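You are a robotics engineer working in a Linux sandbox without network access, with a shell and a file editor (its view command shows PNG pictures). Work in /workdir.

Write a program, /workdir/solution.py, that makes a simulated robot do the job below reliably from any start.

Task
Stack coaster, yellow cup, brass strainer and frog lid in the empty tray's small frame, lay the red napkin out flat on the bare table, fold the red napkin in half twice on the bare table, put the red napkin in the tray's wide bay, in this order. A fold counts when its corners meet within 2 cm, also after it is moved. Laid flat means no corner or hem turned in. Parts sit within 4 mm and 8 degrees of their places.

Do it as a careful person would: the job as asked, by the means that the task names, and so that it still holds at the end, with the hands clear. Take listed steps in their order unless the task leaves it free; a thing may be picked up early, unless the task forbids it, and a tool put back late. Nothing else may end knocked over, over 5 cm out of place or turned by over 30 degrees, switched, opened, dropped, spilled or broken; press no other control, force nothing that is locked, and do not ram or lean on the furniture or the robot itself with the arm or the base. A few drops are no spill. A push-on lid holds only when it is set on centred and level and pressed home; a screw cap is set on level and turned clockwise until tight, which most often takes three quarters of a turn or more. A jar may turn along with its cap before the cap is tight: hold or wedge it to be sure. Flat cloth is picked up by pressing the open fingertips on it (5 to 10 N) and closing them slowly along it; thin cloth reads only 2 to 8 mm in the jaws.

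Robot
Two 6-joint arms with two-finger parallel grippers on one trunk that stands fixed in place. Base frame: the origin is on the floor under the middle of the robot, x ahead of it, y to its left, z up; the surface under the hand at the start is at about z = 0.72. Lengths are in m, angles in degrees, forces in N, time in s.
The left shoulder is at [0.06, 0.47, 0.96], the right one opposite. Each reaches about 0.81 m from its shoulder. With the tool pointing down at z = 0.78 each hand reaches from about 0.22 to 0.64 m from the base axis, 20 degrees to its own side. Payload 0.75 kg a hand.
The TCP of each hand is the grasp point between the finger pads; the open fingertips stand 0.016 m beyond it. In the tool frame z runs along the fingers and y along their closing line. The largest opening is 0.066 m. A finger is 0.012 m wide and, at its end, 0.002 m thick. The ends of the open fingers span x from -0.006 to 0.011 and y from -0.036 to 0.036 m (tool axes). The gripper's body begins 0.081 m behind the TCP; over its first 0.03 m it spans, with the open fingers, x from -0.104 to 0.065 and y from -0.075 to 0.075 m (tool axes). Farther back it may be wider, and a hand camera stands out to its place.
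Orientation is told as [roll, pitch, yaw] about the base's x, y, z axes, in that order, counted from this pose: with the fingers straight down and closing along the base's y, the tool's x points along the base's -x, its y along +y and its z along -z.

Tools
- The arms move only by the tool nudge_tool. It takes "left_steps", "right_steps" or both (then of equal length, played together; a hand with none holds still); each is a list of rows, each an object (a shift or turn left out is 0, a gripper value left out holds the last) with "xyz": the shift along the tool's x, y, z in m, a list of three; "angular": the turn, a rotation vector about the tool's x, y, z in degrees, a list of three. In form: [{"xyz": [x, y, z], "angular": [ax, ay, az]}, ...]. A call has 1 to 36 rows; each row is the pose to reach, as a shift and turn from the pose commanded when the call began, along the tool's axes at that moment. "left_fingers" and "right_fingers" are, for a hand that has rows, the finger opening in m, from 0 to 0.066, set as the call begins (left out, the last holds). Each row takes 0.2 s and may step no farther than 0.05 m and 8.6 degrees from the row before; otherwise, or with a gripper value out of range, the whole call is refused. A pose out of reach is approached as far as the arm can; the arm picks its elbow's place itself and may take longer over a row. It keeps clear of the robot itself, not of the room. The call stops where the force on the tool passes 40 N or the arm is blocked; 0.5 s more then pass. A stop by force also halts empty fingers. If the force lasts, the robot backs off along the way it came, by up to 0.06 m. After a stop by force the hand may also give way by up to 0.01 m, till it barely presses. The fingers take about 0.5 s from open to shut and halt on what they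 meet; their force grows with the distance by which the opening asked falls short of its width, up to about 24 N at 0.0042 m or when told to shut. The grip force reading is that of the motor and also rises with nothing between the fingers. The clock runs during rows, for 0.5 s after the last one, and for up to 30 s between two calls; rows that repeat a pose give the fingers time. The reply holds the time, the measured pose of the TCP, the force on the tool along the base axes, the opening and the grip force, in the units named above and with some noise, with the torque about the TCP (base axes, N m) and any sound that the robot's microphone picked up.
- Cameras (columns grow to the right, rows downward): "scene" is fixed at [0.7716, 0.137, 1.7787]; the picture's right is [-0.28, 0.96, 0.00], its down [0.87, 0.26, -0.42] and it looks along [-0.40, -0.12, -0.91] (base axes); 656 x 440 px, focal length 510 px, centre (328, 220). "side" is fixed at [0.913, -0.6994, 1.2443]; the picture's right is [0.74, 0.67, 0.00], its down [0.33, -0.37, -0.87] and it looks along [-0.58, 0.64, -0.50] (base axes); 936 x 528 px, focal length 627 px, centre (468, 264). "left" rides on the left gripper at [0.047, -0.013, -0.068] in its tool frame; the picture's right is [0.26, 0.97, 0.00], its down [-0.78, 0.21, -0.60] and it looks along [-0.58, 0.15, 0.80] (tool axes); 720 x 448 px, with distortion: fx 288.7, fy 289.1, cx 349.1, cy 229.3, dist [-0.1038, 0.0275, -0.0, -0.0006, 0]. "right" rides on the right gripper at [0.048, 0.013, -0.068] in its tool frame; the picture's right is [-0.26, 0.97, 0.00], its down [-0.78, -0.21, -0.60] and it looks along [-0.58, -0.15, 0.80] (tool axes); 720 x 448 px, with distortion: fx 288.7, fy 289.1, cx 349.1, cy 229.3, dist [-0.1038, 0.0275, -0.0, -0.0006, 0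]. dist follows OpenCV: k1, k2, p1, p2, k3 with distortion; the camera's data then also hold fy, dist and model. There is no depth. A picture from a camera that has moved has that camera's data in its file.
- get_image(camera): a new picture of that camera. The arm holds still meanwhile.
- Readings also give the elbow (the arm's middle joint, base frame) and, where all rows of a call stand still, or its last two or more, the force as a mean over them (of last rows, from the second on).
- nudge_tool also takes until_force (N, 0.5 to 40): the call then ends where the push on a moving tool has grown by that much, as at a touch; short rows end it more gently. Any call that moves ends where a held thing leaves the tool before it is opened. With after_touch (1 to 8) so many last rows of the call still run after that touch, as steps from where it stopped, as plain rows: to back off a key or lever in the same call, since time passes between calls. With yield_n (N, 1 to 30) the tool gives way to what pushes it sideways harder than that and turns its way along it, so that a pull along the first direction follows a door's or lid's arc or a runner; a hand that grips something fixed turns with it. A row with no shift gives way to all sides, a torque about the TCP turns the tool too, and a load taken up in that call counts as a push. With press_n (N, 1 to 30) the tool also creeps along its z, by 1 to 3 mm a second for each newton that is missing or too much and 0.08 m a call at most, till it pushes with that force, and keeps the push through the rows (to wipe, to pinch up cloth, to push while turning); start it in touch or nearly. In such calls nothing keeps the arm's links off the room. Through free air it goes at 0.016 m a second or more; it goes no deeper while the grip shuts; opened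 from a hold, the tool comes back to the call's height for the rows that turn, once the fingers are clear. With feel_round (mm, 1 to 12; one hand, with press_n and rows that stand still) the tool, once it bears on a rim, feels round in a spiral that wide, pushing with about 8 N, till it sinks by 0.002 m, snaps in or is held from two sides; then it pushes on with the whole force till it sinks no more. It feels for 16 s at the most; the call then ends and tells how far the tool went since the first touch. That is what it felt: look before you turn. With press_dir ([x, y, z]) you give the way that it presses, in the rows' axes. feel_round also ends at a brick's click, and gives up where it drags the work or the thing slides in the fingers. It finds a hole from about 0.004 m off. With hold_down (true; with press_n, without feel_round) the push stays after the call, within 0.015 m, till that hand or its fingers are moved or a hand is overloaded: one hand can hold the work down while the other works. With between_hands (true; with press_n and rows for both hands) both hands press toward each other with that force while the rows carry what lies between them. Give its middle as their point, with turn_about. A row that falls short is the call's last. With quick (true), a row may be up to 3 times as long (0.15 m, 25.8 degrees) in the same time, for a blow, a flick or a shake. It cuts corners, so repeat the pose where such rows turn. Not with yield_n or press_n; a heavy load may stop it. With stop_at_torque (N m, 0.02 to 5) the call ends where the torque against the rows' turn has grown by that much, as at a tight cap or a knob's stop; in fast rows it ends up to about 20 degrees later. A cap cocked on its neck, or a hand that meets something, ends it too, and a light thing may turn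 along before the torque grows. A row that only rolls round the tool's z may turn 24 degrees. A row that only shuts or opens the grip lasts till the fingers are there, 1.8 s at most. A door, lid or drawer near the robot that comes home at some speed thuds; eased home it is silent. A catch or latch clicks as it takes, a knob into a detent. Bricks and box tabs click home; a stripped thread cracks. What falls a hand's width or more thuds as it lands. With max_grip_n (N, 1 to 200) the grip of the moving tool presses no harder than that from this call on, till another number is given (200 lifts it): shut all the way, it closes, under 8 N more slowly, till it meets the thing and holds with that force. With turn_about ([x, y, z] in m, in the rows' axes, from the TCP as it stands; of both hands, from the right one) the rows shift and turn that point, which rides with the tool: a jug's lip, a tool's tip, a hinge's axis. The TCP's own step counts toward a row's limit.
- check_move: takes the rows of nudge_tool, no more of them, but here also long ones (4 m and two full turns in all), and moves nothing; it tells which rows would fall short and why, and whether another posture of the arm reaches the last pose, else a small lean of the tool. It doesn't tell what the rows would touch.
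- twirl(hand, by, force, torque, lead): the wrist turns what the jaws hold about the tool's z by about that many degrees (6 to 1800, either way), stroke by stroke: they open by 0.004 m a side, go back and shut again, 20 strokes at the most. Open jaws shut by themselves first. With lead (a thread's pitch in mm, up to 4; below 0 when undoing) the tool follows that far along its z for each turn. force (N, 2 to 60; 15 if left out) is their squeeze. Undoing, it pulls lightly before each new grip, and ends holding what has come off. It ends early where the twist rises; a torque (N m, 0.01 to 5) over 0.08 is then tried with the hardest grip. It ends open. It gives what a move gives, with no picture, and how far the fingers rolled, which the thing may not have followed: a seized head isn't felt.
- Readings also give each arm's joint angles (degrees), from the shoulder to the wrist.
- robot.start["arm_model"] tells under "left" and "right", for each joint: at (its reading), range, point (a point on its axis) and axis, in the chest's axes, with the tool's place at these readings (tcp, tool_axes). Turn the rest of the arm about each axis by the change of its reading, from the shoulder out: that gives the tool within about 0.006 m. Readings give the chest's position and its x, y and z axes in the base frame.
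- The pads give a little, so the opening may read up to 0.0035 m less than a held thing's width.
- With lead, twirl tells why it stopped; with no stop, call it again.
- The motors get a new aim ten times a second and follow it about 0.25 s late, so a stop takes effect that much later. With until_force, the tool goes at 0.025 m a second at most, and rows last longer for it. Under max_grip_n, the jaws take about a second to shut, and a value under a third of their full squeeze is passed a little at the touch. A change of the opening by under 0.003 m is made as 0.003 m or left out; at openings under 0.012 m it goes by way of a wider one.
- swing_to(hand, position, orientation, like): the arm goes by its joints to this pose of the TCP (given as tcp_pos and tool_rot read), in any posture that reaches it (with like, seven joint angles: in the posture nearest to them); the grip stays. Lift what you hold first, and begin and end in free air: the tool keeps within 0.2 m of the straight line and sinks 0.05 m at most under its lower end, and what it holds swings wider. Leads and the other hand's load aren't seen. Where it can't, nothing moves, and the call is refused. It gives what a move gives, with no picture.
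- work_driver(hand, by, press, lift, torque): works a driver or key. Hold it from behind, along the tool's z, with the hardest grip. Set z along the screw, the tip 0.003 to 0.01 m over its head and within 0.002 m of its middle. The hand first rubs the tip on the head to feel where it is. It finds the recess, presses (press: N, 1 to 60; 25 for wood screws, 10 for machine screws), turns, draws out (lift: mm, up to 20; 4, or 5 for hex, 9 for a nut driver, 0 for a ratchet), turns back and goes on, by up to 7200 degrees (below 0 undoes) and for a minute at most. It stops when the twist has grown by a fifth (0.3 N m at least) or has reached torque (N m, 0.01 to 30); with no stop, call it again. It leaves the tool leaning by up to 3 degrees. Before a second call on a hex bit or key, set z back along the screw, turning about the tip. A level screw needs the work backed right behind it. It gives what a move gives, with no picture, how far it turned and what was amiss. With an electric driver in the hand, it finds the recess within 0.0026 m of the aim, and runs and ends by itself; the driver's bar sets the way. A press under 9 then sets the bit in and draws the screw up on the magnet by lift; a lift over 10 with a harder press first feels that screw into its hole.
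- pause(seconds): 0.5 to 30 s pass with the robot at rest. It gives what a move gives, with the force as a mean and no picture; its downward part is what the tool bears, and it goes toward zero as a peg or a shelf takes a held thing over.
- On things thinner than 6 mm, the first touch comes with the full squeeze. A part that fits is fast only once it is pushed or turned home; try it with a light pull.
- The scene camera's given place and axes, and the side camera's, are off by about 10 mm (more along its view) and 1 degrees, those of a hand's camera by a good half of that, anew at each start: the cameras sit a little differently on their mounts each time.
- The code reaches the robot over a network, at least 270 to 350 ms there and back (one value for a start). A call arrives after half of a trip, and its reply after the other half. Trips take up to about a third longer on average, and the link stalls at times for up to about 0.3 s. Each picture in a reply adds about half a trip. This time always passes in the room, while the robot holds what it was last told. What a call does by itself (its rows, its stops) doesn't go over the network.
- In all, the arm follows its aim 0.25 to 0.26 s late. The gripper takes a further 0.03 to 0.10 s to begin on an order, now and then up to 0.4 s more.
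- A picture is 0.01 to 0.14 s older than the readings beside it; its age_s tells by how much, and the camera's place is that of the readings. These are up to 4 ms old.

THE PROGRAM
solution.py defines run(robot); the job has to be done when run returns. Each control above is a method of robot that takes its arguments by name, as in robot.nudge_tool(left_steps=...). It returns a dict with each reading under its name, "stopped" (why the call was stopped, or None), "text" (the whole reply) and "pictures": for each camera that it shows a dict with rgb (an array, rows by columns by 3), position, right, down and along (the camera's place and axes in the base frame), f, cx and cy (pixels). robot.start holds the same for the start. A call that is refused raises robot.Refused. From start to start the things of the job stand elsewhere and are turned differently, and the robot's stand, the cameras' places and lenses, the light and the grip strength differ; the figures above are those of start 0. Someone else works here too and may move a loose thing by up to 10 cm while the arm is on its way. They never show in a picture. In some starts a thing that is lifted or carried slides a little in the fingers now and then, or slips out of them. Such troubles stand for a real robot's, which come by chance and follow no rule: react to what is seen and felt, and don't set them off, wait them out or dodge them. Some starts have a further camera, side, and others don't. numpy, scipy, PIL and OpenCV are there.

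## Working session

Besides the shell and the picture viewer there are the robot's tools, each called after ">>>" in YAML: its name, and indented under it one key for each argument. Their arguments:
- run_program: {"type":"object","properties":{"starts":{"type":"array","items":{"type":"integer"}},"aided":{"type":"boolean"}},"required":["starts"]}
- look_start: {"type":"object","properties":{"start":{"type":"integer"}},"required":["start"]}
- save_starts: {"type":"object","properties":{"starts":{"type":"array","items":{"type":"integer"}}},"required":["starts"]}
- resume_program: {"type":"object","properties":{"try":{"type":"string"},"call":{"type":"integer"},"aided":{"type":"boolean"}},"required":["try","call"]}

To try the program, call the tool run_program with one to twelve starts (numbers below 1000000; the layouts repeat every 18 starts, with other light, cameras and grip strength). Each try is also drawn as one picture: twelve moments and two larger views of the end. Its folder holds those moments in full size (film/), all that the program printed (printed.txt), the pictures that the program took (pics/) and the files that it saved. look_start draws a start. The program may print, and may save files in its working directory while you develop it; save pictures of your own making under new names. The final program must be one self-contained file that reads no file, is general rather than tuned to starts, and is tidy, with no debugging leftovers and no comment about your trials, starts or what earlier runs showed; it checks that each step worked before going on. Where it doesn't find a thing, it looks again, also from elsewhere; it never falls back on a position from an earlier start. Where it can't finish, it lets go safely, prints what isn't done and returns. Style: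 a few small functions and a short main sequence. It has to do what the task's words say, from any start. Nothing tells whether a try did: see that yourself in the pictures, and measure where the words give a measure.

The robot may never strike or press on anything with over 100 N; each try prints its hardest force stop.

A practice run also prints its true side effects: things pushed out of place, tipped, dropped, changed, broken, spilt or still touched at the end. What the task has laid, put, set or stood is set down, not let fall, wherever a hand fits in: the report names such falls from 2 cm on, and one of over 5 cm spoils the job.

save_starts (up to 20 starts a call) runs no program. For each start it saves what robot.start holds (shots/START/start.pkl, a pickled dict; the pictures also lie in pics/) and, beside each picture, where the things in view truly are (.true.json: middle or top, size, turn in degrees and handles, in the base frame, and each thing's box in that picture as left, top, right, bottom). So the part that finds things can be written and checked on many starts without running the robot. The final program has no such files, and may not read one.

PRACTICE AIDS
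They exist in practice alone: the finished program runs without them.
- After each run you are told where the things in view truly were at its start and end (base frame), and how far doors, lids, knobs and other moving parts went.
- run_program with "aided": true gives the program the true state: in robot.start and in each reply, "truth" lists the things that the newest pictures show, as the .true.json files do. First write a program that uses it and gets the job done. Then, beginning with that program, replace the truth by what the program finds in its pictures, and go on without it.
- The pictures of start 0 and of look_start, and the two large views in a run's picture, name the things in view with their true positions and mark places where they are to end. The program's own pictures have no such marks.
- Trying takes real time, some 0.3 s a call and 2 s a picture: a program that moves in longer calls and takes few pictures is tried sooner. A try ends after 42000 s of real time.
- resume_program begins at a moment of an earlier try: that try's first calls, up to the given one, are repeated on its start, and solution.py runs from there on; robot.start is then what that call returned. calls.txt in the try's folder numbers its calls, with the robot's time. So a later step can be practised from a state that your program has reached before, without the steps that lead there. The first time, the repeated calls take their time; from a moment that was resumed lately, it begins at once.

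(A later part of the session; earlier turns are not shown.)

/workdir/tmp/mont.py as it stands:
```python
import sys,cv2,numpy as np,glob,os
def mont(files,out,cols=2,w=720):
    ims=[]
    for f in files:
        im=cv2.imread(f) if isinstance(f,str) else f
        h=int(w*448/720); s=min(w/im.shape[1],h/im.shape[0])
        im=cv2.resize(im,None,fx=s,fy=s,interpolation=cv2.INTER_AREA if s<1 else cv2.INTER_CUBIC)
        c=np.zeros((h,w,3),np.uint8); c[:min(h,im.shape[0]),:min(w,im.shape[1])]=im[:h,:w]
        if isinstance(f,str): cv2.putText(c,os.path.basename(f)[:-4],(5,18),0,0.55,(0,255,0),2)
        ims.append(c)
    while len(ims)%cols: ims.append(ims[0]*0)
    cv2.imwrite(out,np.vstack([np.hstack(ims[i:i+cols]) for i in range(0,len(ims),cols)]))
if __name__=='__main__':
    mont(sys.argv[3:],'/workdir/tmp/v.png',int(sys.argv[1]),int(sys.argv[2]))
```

View /workdir/tmp/v.png

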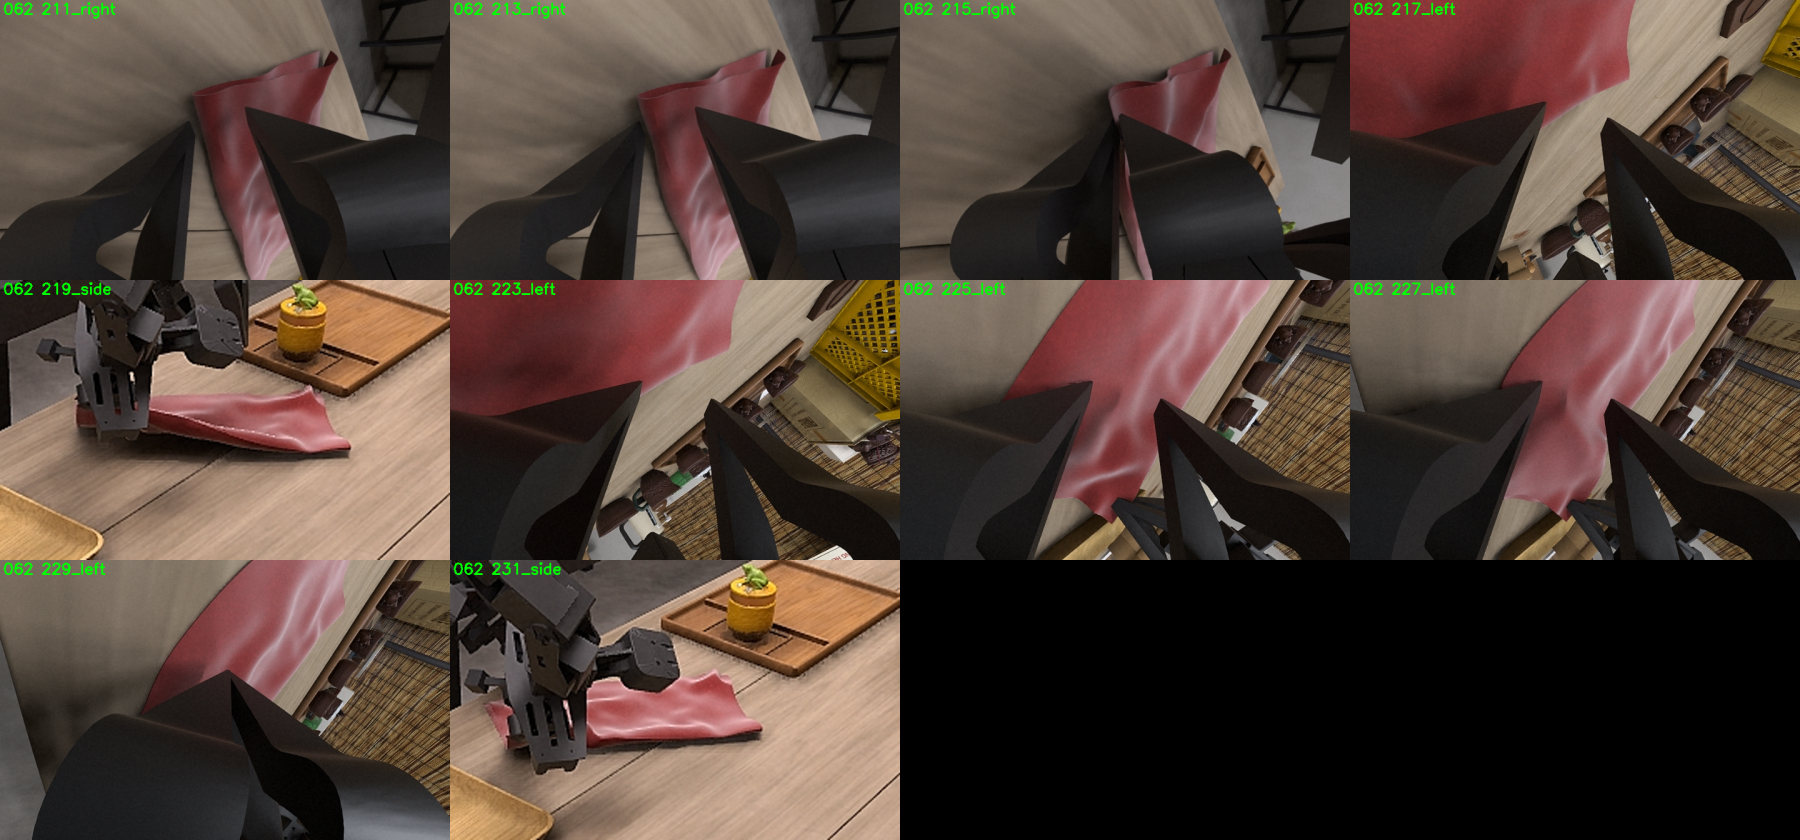

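```bash
cd /workdir && cut -c1-420 runs/062_start0/dev.txt | grep -v "^NAP\|pic " | head -40; python3 tmp/mont.py 2 900 runs/062_start0/pics/219_side.png runs/062_start0/pics/231_side.png runs/062_start0/pics/218_scene.png runs/062_start0/pics/226_scene.png 2>&1 | tail -1; ls runs/062_start0/pics | tr '\n' ' '
```

```text
RES Q dict(do='k2a k2b')
#2 t=263.7 rt=2 2 {} l:[0.4502, 0.1668, 0.8518][-1.3, -12.8, -82.4] F[1.0, -0.9, -5.9] w0.0454 r:[0.2773, -0.0233, 0.8442][2.8, -9.3, 1.4] F[0.3, -0.4, -4.8] w0.0451  
   miss l [ 3.4 -1.3  8.1]
   miss r [0.  2.9 7.9]
#3 t=266.7 rt=5 13 {'left_fingers': 0.03, 'right_fingers': 0.03} l:[0.41, 0.046, 0.8172][30.4, -7.2, -67.3] F[5.3, -9.1, -3.3] w0.0305 r:[0.3445, -0.0895, 0.8009][25.1, 1.8, 36.0] F[7.2, 7.8, -4.9] w0.03 stopped in row 11 (left hand): the arm was blocked (hand on the other arm); the commanded pose is now the measured one ['stopped in row 11 (left hand): the arm was blocked (hand on the other arm); the commanded pose 
   miss l [118.3 122.8  11.3]
   miss r [-35.9  11.7  -5.4]
#4 t=269.0 rt=7 7 {} r:[0.3842, -0.1079, 0.7443][35.1, 0.3, 45.3] F[-7.6, -5.8, 5.8] w0.03  
   miss r [ 0.7 -4.3 -0.5]
#5 t=270.3 rt=9 1 {} r:[0.3816, -0.1018, 0.7445][35.6, 0.2, 46.7] F[-7.8, -5.9, 3.4] w0.03  
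   miss r [-2.   1.6 -0.2]
#7 t=272.0 rt=13 2 {} r:[0.3778, -0.0992, 0.7442][35.5, 0.4, 45.2] F[10.4, 5.7, -5.3] w0.03  
   miss r [ 6.7 -5.6 -0.6]
#9 t=273.8 rt=20 1 {'right_fingers': 0.0} r:[0.3728, -0.0953, 0.7447][35.6, 0.1, 45.3] F[7.2, 4.4, -0.1] w0.0019  ['left_mean force: [4.53, -8.22, -3.7]', 'right_mean force: [8.4, 5.68, -1.25]']
RES pinch 0.0019 T-B [2, 8, 5] [1, 10, 4]
#11 t=275.9 rt=28 4 {} r:[0.3617, -0.0875, 0.7822][35.9, 0.2, 46.0] F[8.5, 6.0, -6.7] w0.0019  
   miss r [-6.5  3.2 -2.9]
RES k2a 13 [0, 15, 0] [-1, 7, 0] tip [10, -93, 52]
#15 t=280.0 rt=46 13 {'left_fingers': 0.034} l:[0.4183, 0.0184, 0.8058][36.3, -12.2, -59.1] F[4.4, -9.5, -1.8] w0.0343 stopped in row 9 (left hand): the arm was blocked (hand on the other arm); the commanded pose is now the measured one ['stopped in row 9 (left hand): the arm was blocked (hand on the other arm); the commanded pose is now the measured one']
   miss l [103.5  96.5  59. ]
#16 t=283.1 rt=58 16 {} l:[0.424, 0.0013, 0.7868][39.9, -14.7, -57.0] F[5.8, -12.8, -3.6] w0.0343 stopped in row 12 (left hand): the arm was blocked (hand on the other arm); the commanded pose is now the measured one ['stopped in row 12 (left hand): the arm was blocked (hand on the other arm); the commanded pose is now the measured one']
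   miss l [109.5  79.7  41.2]
#18 t=286.8 rt=73 11 {} l:[0.3418, -0.0477, 0.7453][42.1, 0.4, -83.1] F[-1.7, 6.8, 5.1] w0.034  
   miss l [-0.5  3.4 -0.5]
#20 t=289.8 rt=85 8 {} l:[0.3129, -0.02, 0.7464][43.2, -0.5, -80.3] F[4.9, -11.4, -3.3] w0.0343  ["left hand out of reach, approached as far as the arm can: row 8 (row 8: the arm would meet the robot's body; short by 0.006 m and 0.0 degrees)", 'the left wrist leant on something, up to 5 N']
   miss l [16.4  4.1  0.8]
RES slid [-47, -37, 723] [-47, -34, 721]
#22 t=291.6 rt=92 1 {'left_fingers': 0.0} l:[0.3126, -0.0192, 0.7466][43.2, -0.6, -80.0] F[5.3, -10.1, -4.0] w0.0  ['left_mean force: [4.36, -9.45, -3.64]', 'right_mean force: [-1.56, -0.62, -0.51]', 'the left wrist leant on something, up to 5 N']
RES k2b 24 0.0 in hand [-87, -5, -13] [-86, -3, -15] tips [37, -37, 736] [-15, -153, 750]
AttributeError: 'NoneType' object has no attribute 'shape'
205_side.json 205_side.png 206_scene.json 206_scene.png 211_right.json 211_right.png 213_right.json 213_right.png 215_right.json 215_right.png 217_left.json 217_left.png 219_side.json 219_side.png 220_scene.json 220_scene.png 223_left.json 223_left.png 225_left.json 225_left.png 227_left.json 227_left.png 229_left.json 229_left.png 231_side.json 231_side.png 
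```

```bash
cd /workdir && python3 - <<'EOF'
import cv2,numpy as np
a=cv2.imread('shots/0/pics/000_side.png') if __import__('os').path.exists('shots/0/pics/000_side.png') else None
import glob; print(glob.glob('shots/0/pics/*png'))
f=sorted(glob.glob('shots/0/pics/*side.png'))[0]; g=sorted(glob.glob('shots/0/pics/*scene.png'))[0]
a=cv2.imread(f); b=cv2.imread(g)
G=lambda x:(255*(x/255.)**.6).astype(np.uint8)
a=cv2.resize(G(a)[:400,:700],None,fx=1.5,fy=1.5); b=cv2.resize(G(b)[:300],None,fx=1.6,fy=1.6)
c=np.zeros((a.shape[0]+b.shape[0],1050,3),np.uint8); c[:a.shape[0]]=a; c[a.shape[0]:,:b.shape[1]]=b[:,:1050]; cv2.imwrite('tmp/v.png',c)
EOF
```

```text
['shots/0/pics/000_scene.png', 'shots/0/pics/000_left.png', 'shots/0/pics/000_right.png', 'shots/0/pics/000_side.png']
```

View /workdir/tmp/v.png

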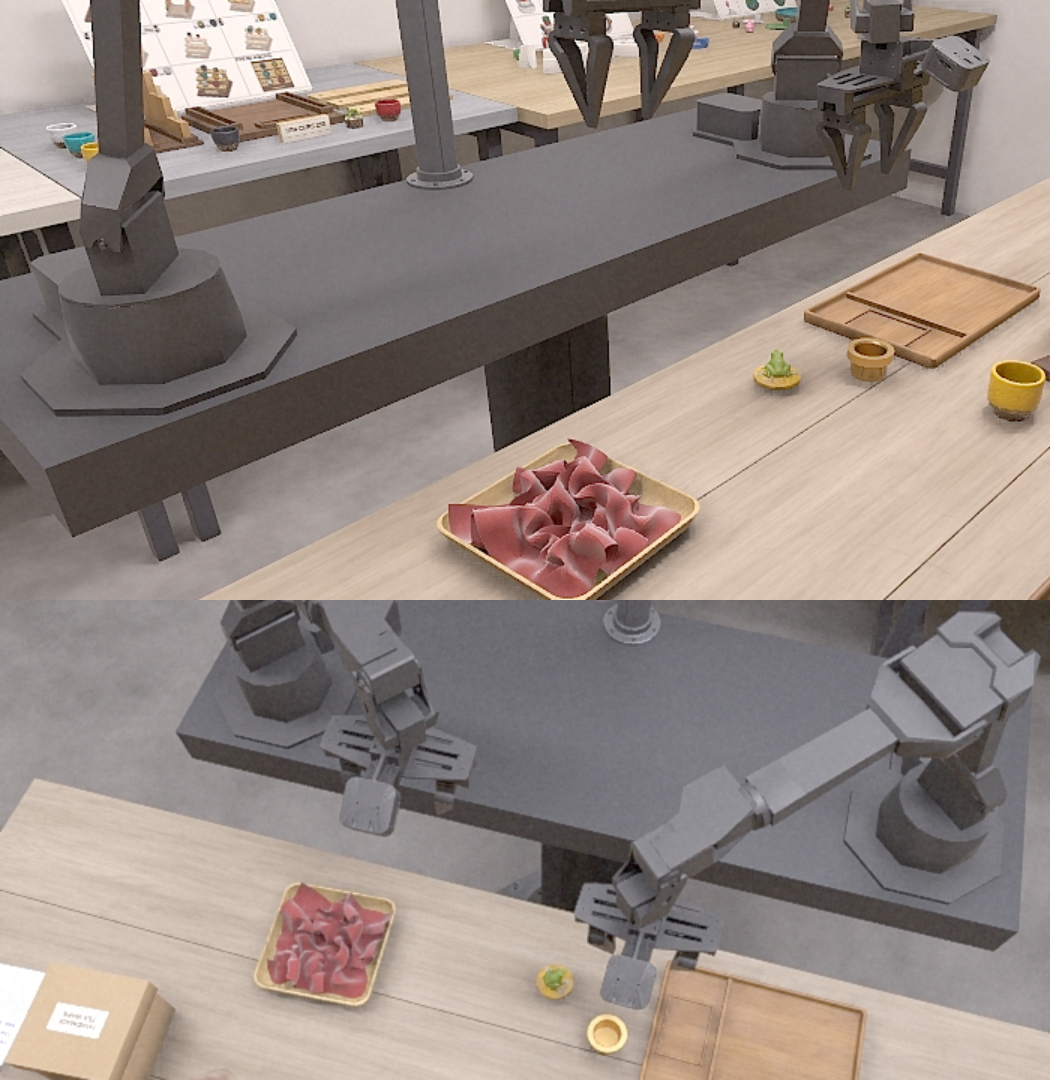

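```bash
cd /workdir && ls src dev && wc -l src/* dev/hooks.py dev/x6.py
```

```text
dev:
cam.py
col.py
fit0.py
fit1.py
fit2.py
fric.py
hooks.py
kin.py
q.txt
sfm.py
x1.py
x2.py
x3.py
x4.py
x5.py
x6.py

src:
a_base.py
b_robot.py
c_vision.py
   88 src/a_base.py
  149 src/b_robot.py
   70 src/c_vision.py
  106 dev/hooks.py
  116 dev/x6.py
  529 total
```

```bash
cd /workdir && cat src/a_base.py src/b_robot.py src/c_vision.py
```

```text
"""Stacks a guest tea set in its tray, then lays out, folds and stows the napkin.

The scene camera finds things and checks each step; the hand cameras calibrate the arms
and measure close up. A hand's pose is that of the point between its fingertips.
Lengths are in metres and angles in degrees unless a comment says otherwise.
"""
import copy

import cv2
import numpy as np
from scipy import ndimage
from scipy.optimize import least_squares
from scipy.spatial.transform import Rotation

TABLE = 0.72                 # height of the table top
TIP = 0.016                  # fingertips beyond the TCP
OPEN = 0.066                 # largest finger opening
UP = np.array([0.0, 0.0, 1.0])


class Trouble(Exception):
    """A step that could not be done."""


# ---------------------------------------------------------------- geometry

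def turn(vector):
    """Rotation matrix of a rotation vector in radians."""
    return cv2.Rodrigues(np.asarray(vector, float))[0]


def frame(rotation=np.eye(3), position=(0, 0, 0)):
    pose = np.eye(4)
    pose[:3, :3], pose[:3, 3] = rotation, position
    return pose


def level(position, yaw=0.0):
    return frame(turn(UP * np.radians(yaw)), position)


def hand_pose(tip, yaw=0.0, lean=0.0):
    """Fingers down, closing across the heading yaw and leaning toward it."""
    return level(tip, yaw) @ frame(turn([0, -np.radians(lean), 0]) @ np.diag([-1.0, 1, -1]))


def shifted(pose, by):
    return frame(position=by) @ pose


def apply(pose, points):
    return np.asarray(points) @ pose[:3, :3].T + pose[:3, 3]


def gap(a, b):
    """Shift and rotation vector (radians) from pose a to pose b, in base axes."""
    return b[:3, 3] - a[:3, 3], Rotation.from_matrix(b[:3, :3] @ a[:3, :3].T).as_rotvec()


def between(a, b, share):
    shift, spin = gap(a, b)
    return frame(turn(spin * share) @ a[:3, :3], a[:3, 3] + shift * share)


def norm(v):
    return np.linalg.norm(v, axis=-1)


def unit(v):
    return v / (norm(v)[..., None] + 1e-12)


def heading(v):
    return np.degrees(np.arctan2(v[1], v[0]))


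def toward(yaw):
    return np.array([np.cos(np.radians(yaw)), np.sin(np.radians(yaw)), 0.0])


def wrap(angle, period=360):
    return (angle + period / 2) % period - period / 2


def at_height(point, height):
    return np.array([point[0], point[1], TABLE + height])




# ---------------------------------------------------------------- the robot

class Arm:
    """Kinematics of one arm, with its lag and the errors that its readings do not show."""

    JOINTS = [0, 1, 3, 4, 5, 6]
    # Spread of the errors: joint zeros (radians), base shift, camera shift and turn.
    SPREAD = np.array([.012, .008, .008, .04, .04, .05] + [.006] * 3 + [.004] * 3 + [.008] * 3)
    # How far friction lets each joint trail its command.
    PLAY = np.radians([.25, .7, .45, .2, .3, .25])

    def __init__(self, side, start):
        model, chest = start["arm_model"][side], np.array(start["chest position"])
        self.side = side
        self.zero = np.radians(model["at"])[self.JOINTS]
        self.limits = np.radians(model["range"])[self.JOINTS]
        self.points = np.array(model["point"])[self.JOINTS] + chest
        self.axes = unit(np.array(model["axis"])[self.JOINTS])
        tool = Rotation.from_matrix(np.array(model["tool_axes"]).T).as_matrix()
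        self.tool = frame(tool, model["tcp"] + chest) @ frame(position=UP * TIP)
        self.shoulder = self.points[1]
        self.error = np.zeros(len(self.SPREAD))
        self.note(start)
        self.sent, self.play = self.joints, np.zeros(6)

    def note(self, reply):
        angles = Rotation.from_euler("xyz", reply[self.side + "_tool_rot"], degrees=True)
        tcp = frame(angles.as_matrix() @ np.diag([-1.0, 1, -1]), reply[self.side + "_tcp_pos"])
        self.read = tcp @ frame(position=UP * TIP)
        self.joints = self.solve(self.read, np.radians(reply[self.side + "_joint angles"])[self.JOINTS])[0]
        self.width = reply[self.side + "_grip_width"]

    def chain(self, joints):
        """The hand's pose, and a point and the axis of each joint."""
        pose, points, axes = np.eye(4), [], []
        for point, axis, angle in zip(self.points, self.axes, joints - self.zero):
            points.append(apply(pose, point))
            axes.append(pose[:3, :3] @ axis)
            spin = turn(axis * angle)
            pose = pose @ frame(spin, point - spin @ point)
        return pose @ self.tool, np.array(points), np.array(axes)

    def solve(self, pose, joints):
        """Joint angles near the given ones for a pose, and how far they miss it."""
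        for _ in range(25):
            now, points, axes = self.chain(joints)
            miss = np.concatenate(gap(now, pose))
            if norm(miss) < 2e-5:
                break
            slope = np.hstack([np.cross(axes, now[:3, 3] - points), axes]).T
            step = slope.T @ np.linalg.solve(slope @ slope.T + 1e-4 * np.eye(6), miss)
            joints = np.clip(joints + step / max(1, 2 * norm(step)), *self.limits.T)
        return joints, norm(miss)

    def true_pose(self, joints, error):
        return shifted(self.chain(joints + error[:6])[0], error[6:9])

    @property
    def pose(self):
        return self.true_pose(self.joints, self.error)

    @property
    def tip(self):
        return self.pose[:3, 3]

    def lead(self, poses):
        """Joint commands that take the hand truly through the poses, and their share of play."""
        joints, anchor, play, out = self.joints, self.joints, self.play, []
        for pose in poses:
            joints = self.solve(shifted(pose, -self.error[6:9]), joints + self.error[:6])[0] - self.error[:6]
            moved = np.abs(joints - anchor) > 0.001
            play = np.where(moved, self.PLAY * np.sign(joints - anchor), play)
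            anchor = np.where(moved, joints, anchor)
            out.append((anchor + play, play))
        return out

    def row(self, joints):
        """The step from the last command to these joint angles, as nudge_tool takes it."""
        step = np.linalg.inv(self.chain(self.sent)[0]) @ self.chain(joints)[0]
        step = frame(position=UP * TIP) @ step @ frame(position=-UP * TIP)
        return {"xyz": step[:3, 3].tolist(),
                "angular": Rotation.from_matrix(step[:3, :3]).as_rotvec(degrees=True).tolist()}


class Rig:
    """Both arms and the cameras."""

    def __init__(self, robot):
        self.robot = robot
        self.left, self.right = Arm("left", robot.start), Arm("right", robot.start)
        self.arms = (self.left, self.right)

    def move(self, *stations, speed=0.14, grip=None, free=True, **options):
        """Takes the hands through stations, each a pose for every moving arm. True unless stopped.

        What a free move misses, the next one makes up for; not so where a touch may hold it back.
        """
        arms = list(stations[0])
        dense = fill([{arm: arm.pose for arm in arms}, *stations], 0.2 * speed, 5.0)
        plans = {arm: arm.lead([station[arm] for station in dense]) for arm in arms}
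        for first in range(0, len(dense), 36):
            part = {arm: plan[first:first + 36] for arm, plan in plans.items()}
            if not self.send({arm: [arm.row(q) for q, _ in plan] for arm, plan in part.items()}, grip, options):
                return False
            for arm, plan in part.items():
                arm.sent, arm.play = plan[-1]
        for arm in arms:
            if free:
                arm.sent = arm.joints + arm.play
        return True

    def send(self, rows, grip, options):
        call = dict(options)
        for arm in rows:
            call[arm.side + "_steps"] = rows[arm]
            if grip is not None:
                call[arm.side + "_fingers"] = float(grip)
        reply = self.robot.nudge_tool(**call)
        short = bool(reply["stopped"]) or "out of reach" in reply["text"]
        for arm in self.arms:
            arm.note(reply)
            if arm in rows and (short or "press_n" in options):
                arm.sent = arm.joints + arm.play
        return not short

    def settle(self, goals, within=0.001, tries=3):
        """Repeats the move until the hands stand at their goals."""
        for _ in range(tries):
            if all(norm(arm.tip - goal[:3, 3]) < within for arm, goal in goals.items()):
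                break
            self.move(goals, speed=0.05)

    def stay(self, arms, rows=1, grip=None, **options):
        self.send({arm: [{"xyz": [0, 0, 0]}] * rows for arm in arms}, grip, options)

    def press(self, arm, force, rows, grip=None):
        self.stay([arm], rows, grip, press_n=force, press_dir=(-arm.pose[2, :3]).tolist())


def fill(stations, shift, spin):
    """The stations after the first, with more between them so that no step exceeds shift or spin."""
    dense = []
    for last, goals in zip(stations, stations[1:]):
        gaps = [gap(last[arm], goals[arm]) for arm in goals]
        count = max(1, int(np.ceil(max(max(norm(s) / shift, np.degrees(norm(r)) / spin) for s, r in gaps))))
        dense += [{arm: between(last[arm], goals[arm], (k + 1) / count) for arm in goals} for k in range(count)]
    return dense


# ---------------------------------------------------------------- pictures

class Stand:
    """The scene camera's mount: its shift and turn from the given place."""

    SPREAD = np.array([.015] * 3 + [.025] * 3)
    side = "scene"

    def __init__(self):
        self.error = np.zeros(6)


class View:
    """One picture, and the way between its pixels and the base frame."""

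    def __init__(self, picture, mount):
        self.rgb, self.mount = np.asarray(picture["rgb"]), mount
        axes = np.array([picture["right"], picture["down"], picture["along"]]).T
        self.given = frame(Rotation.from_matrix(axes).as_matrix(), picture["position"])
        self.lens = np.array([[picture["f"], 0, picture["cx"]],
                              [0, picture.get("fy", picture["f"]), picture["cy"]], [0, 0, 1.0]])
        self.warp = np.array(picture.get("dist", np.zeros(5)), float)
        if isinstance(mount, Arm):
            self.joints, self.read, self.width = mount.joints, mount.read, mount.width
        self.pose = self.place(mount.error)

    def place(self, error):
        """The camera's pose, given the errors of what it is mounted on."""
        carrier, seat = np.eye(4), self.given
        if isinstance(self.mount, Arm):
            carrier = self.mount.true_pose(self.joints, error)
            seat = np.linalg.inv(self.read) @ self.given
        return carrier @ frame(turn(error[-3:]) @ seat[:3, :3], seat[:3, 3] + error[-6:-3])

    def project(self, points, pose=None):
        """Pixels of points; those far outside the field of view stay far outside."""
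        pose = self.pose if pose is None else pose
        seen = (np.asarray(points) - pose[:3, 3]) @ pose[:3, :3]
        depth = np.maximum(seen[..., 2], 1e-3)
        x, y = seen[..., 0] / depth, seen[..., 1] / depth
        k1, k2, p1, p2, k3 = self.warp
        r = np.minimum(x * x + y * y, 4)
        gain = 1 + r * (k1 + r * (k2 + r * k3))
        u = x * gain + 2 * p1 * x * y + p2 * (r + 2 * x * x)
        v = y * gain + 2 * p2 * x * y + p1 * (r + 2 * y * y)
        return np.stack([u, v], -1) * self.lens[[0, 1], [0, 1]] + self.lens[:2, 2]

    def rays(self, pixels):
        pixels = np.asarray(pixels, float).reshape(-1, 1, 2)
        flat = cv2.undistortPointsIter(pixels, self.lens, self.warp, None, None, (3, 30, 1e-9))[:, 0]
        return unit(np.c_[flat, np.ones(len(flat))] @ self.pose[:3, :3].T)

    def ground(self, pixels, height=0.0):
        """Where the pixels' rays meet a level plane this high over the table."""
        rays, eye = self.rays(pixels), self.pose[:3, 3]
        return eye + rays * ((TABLE + height - eye[2]) / np.minimum(rays[:, 2], -1e-3))[:, None]

    def sample(self, image, points):
        """The image's values at a grid of points; zero outside it."""
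        pixels = np.clip(self.project(points), -9, 9999).astype(np.float32)
        return cv2.remap(image, pixels[..., 0], pixels[..., 1], cv2.INTER_LINEAR)


def tints(rgb, blur=0.7):
    """Per pixel: log of red over green, of green over blue and of the brightness."""
    soft = cv2.GaussianBlur(rgb.astype(np.float32), (0, 0), blur) + 8
    logs = np.log(soft)
    return np.dstack([logs[..., 0] - logs[..., 1], logs[..., 1] - logs[..., 2], np.log(soft.mean(2))])
```

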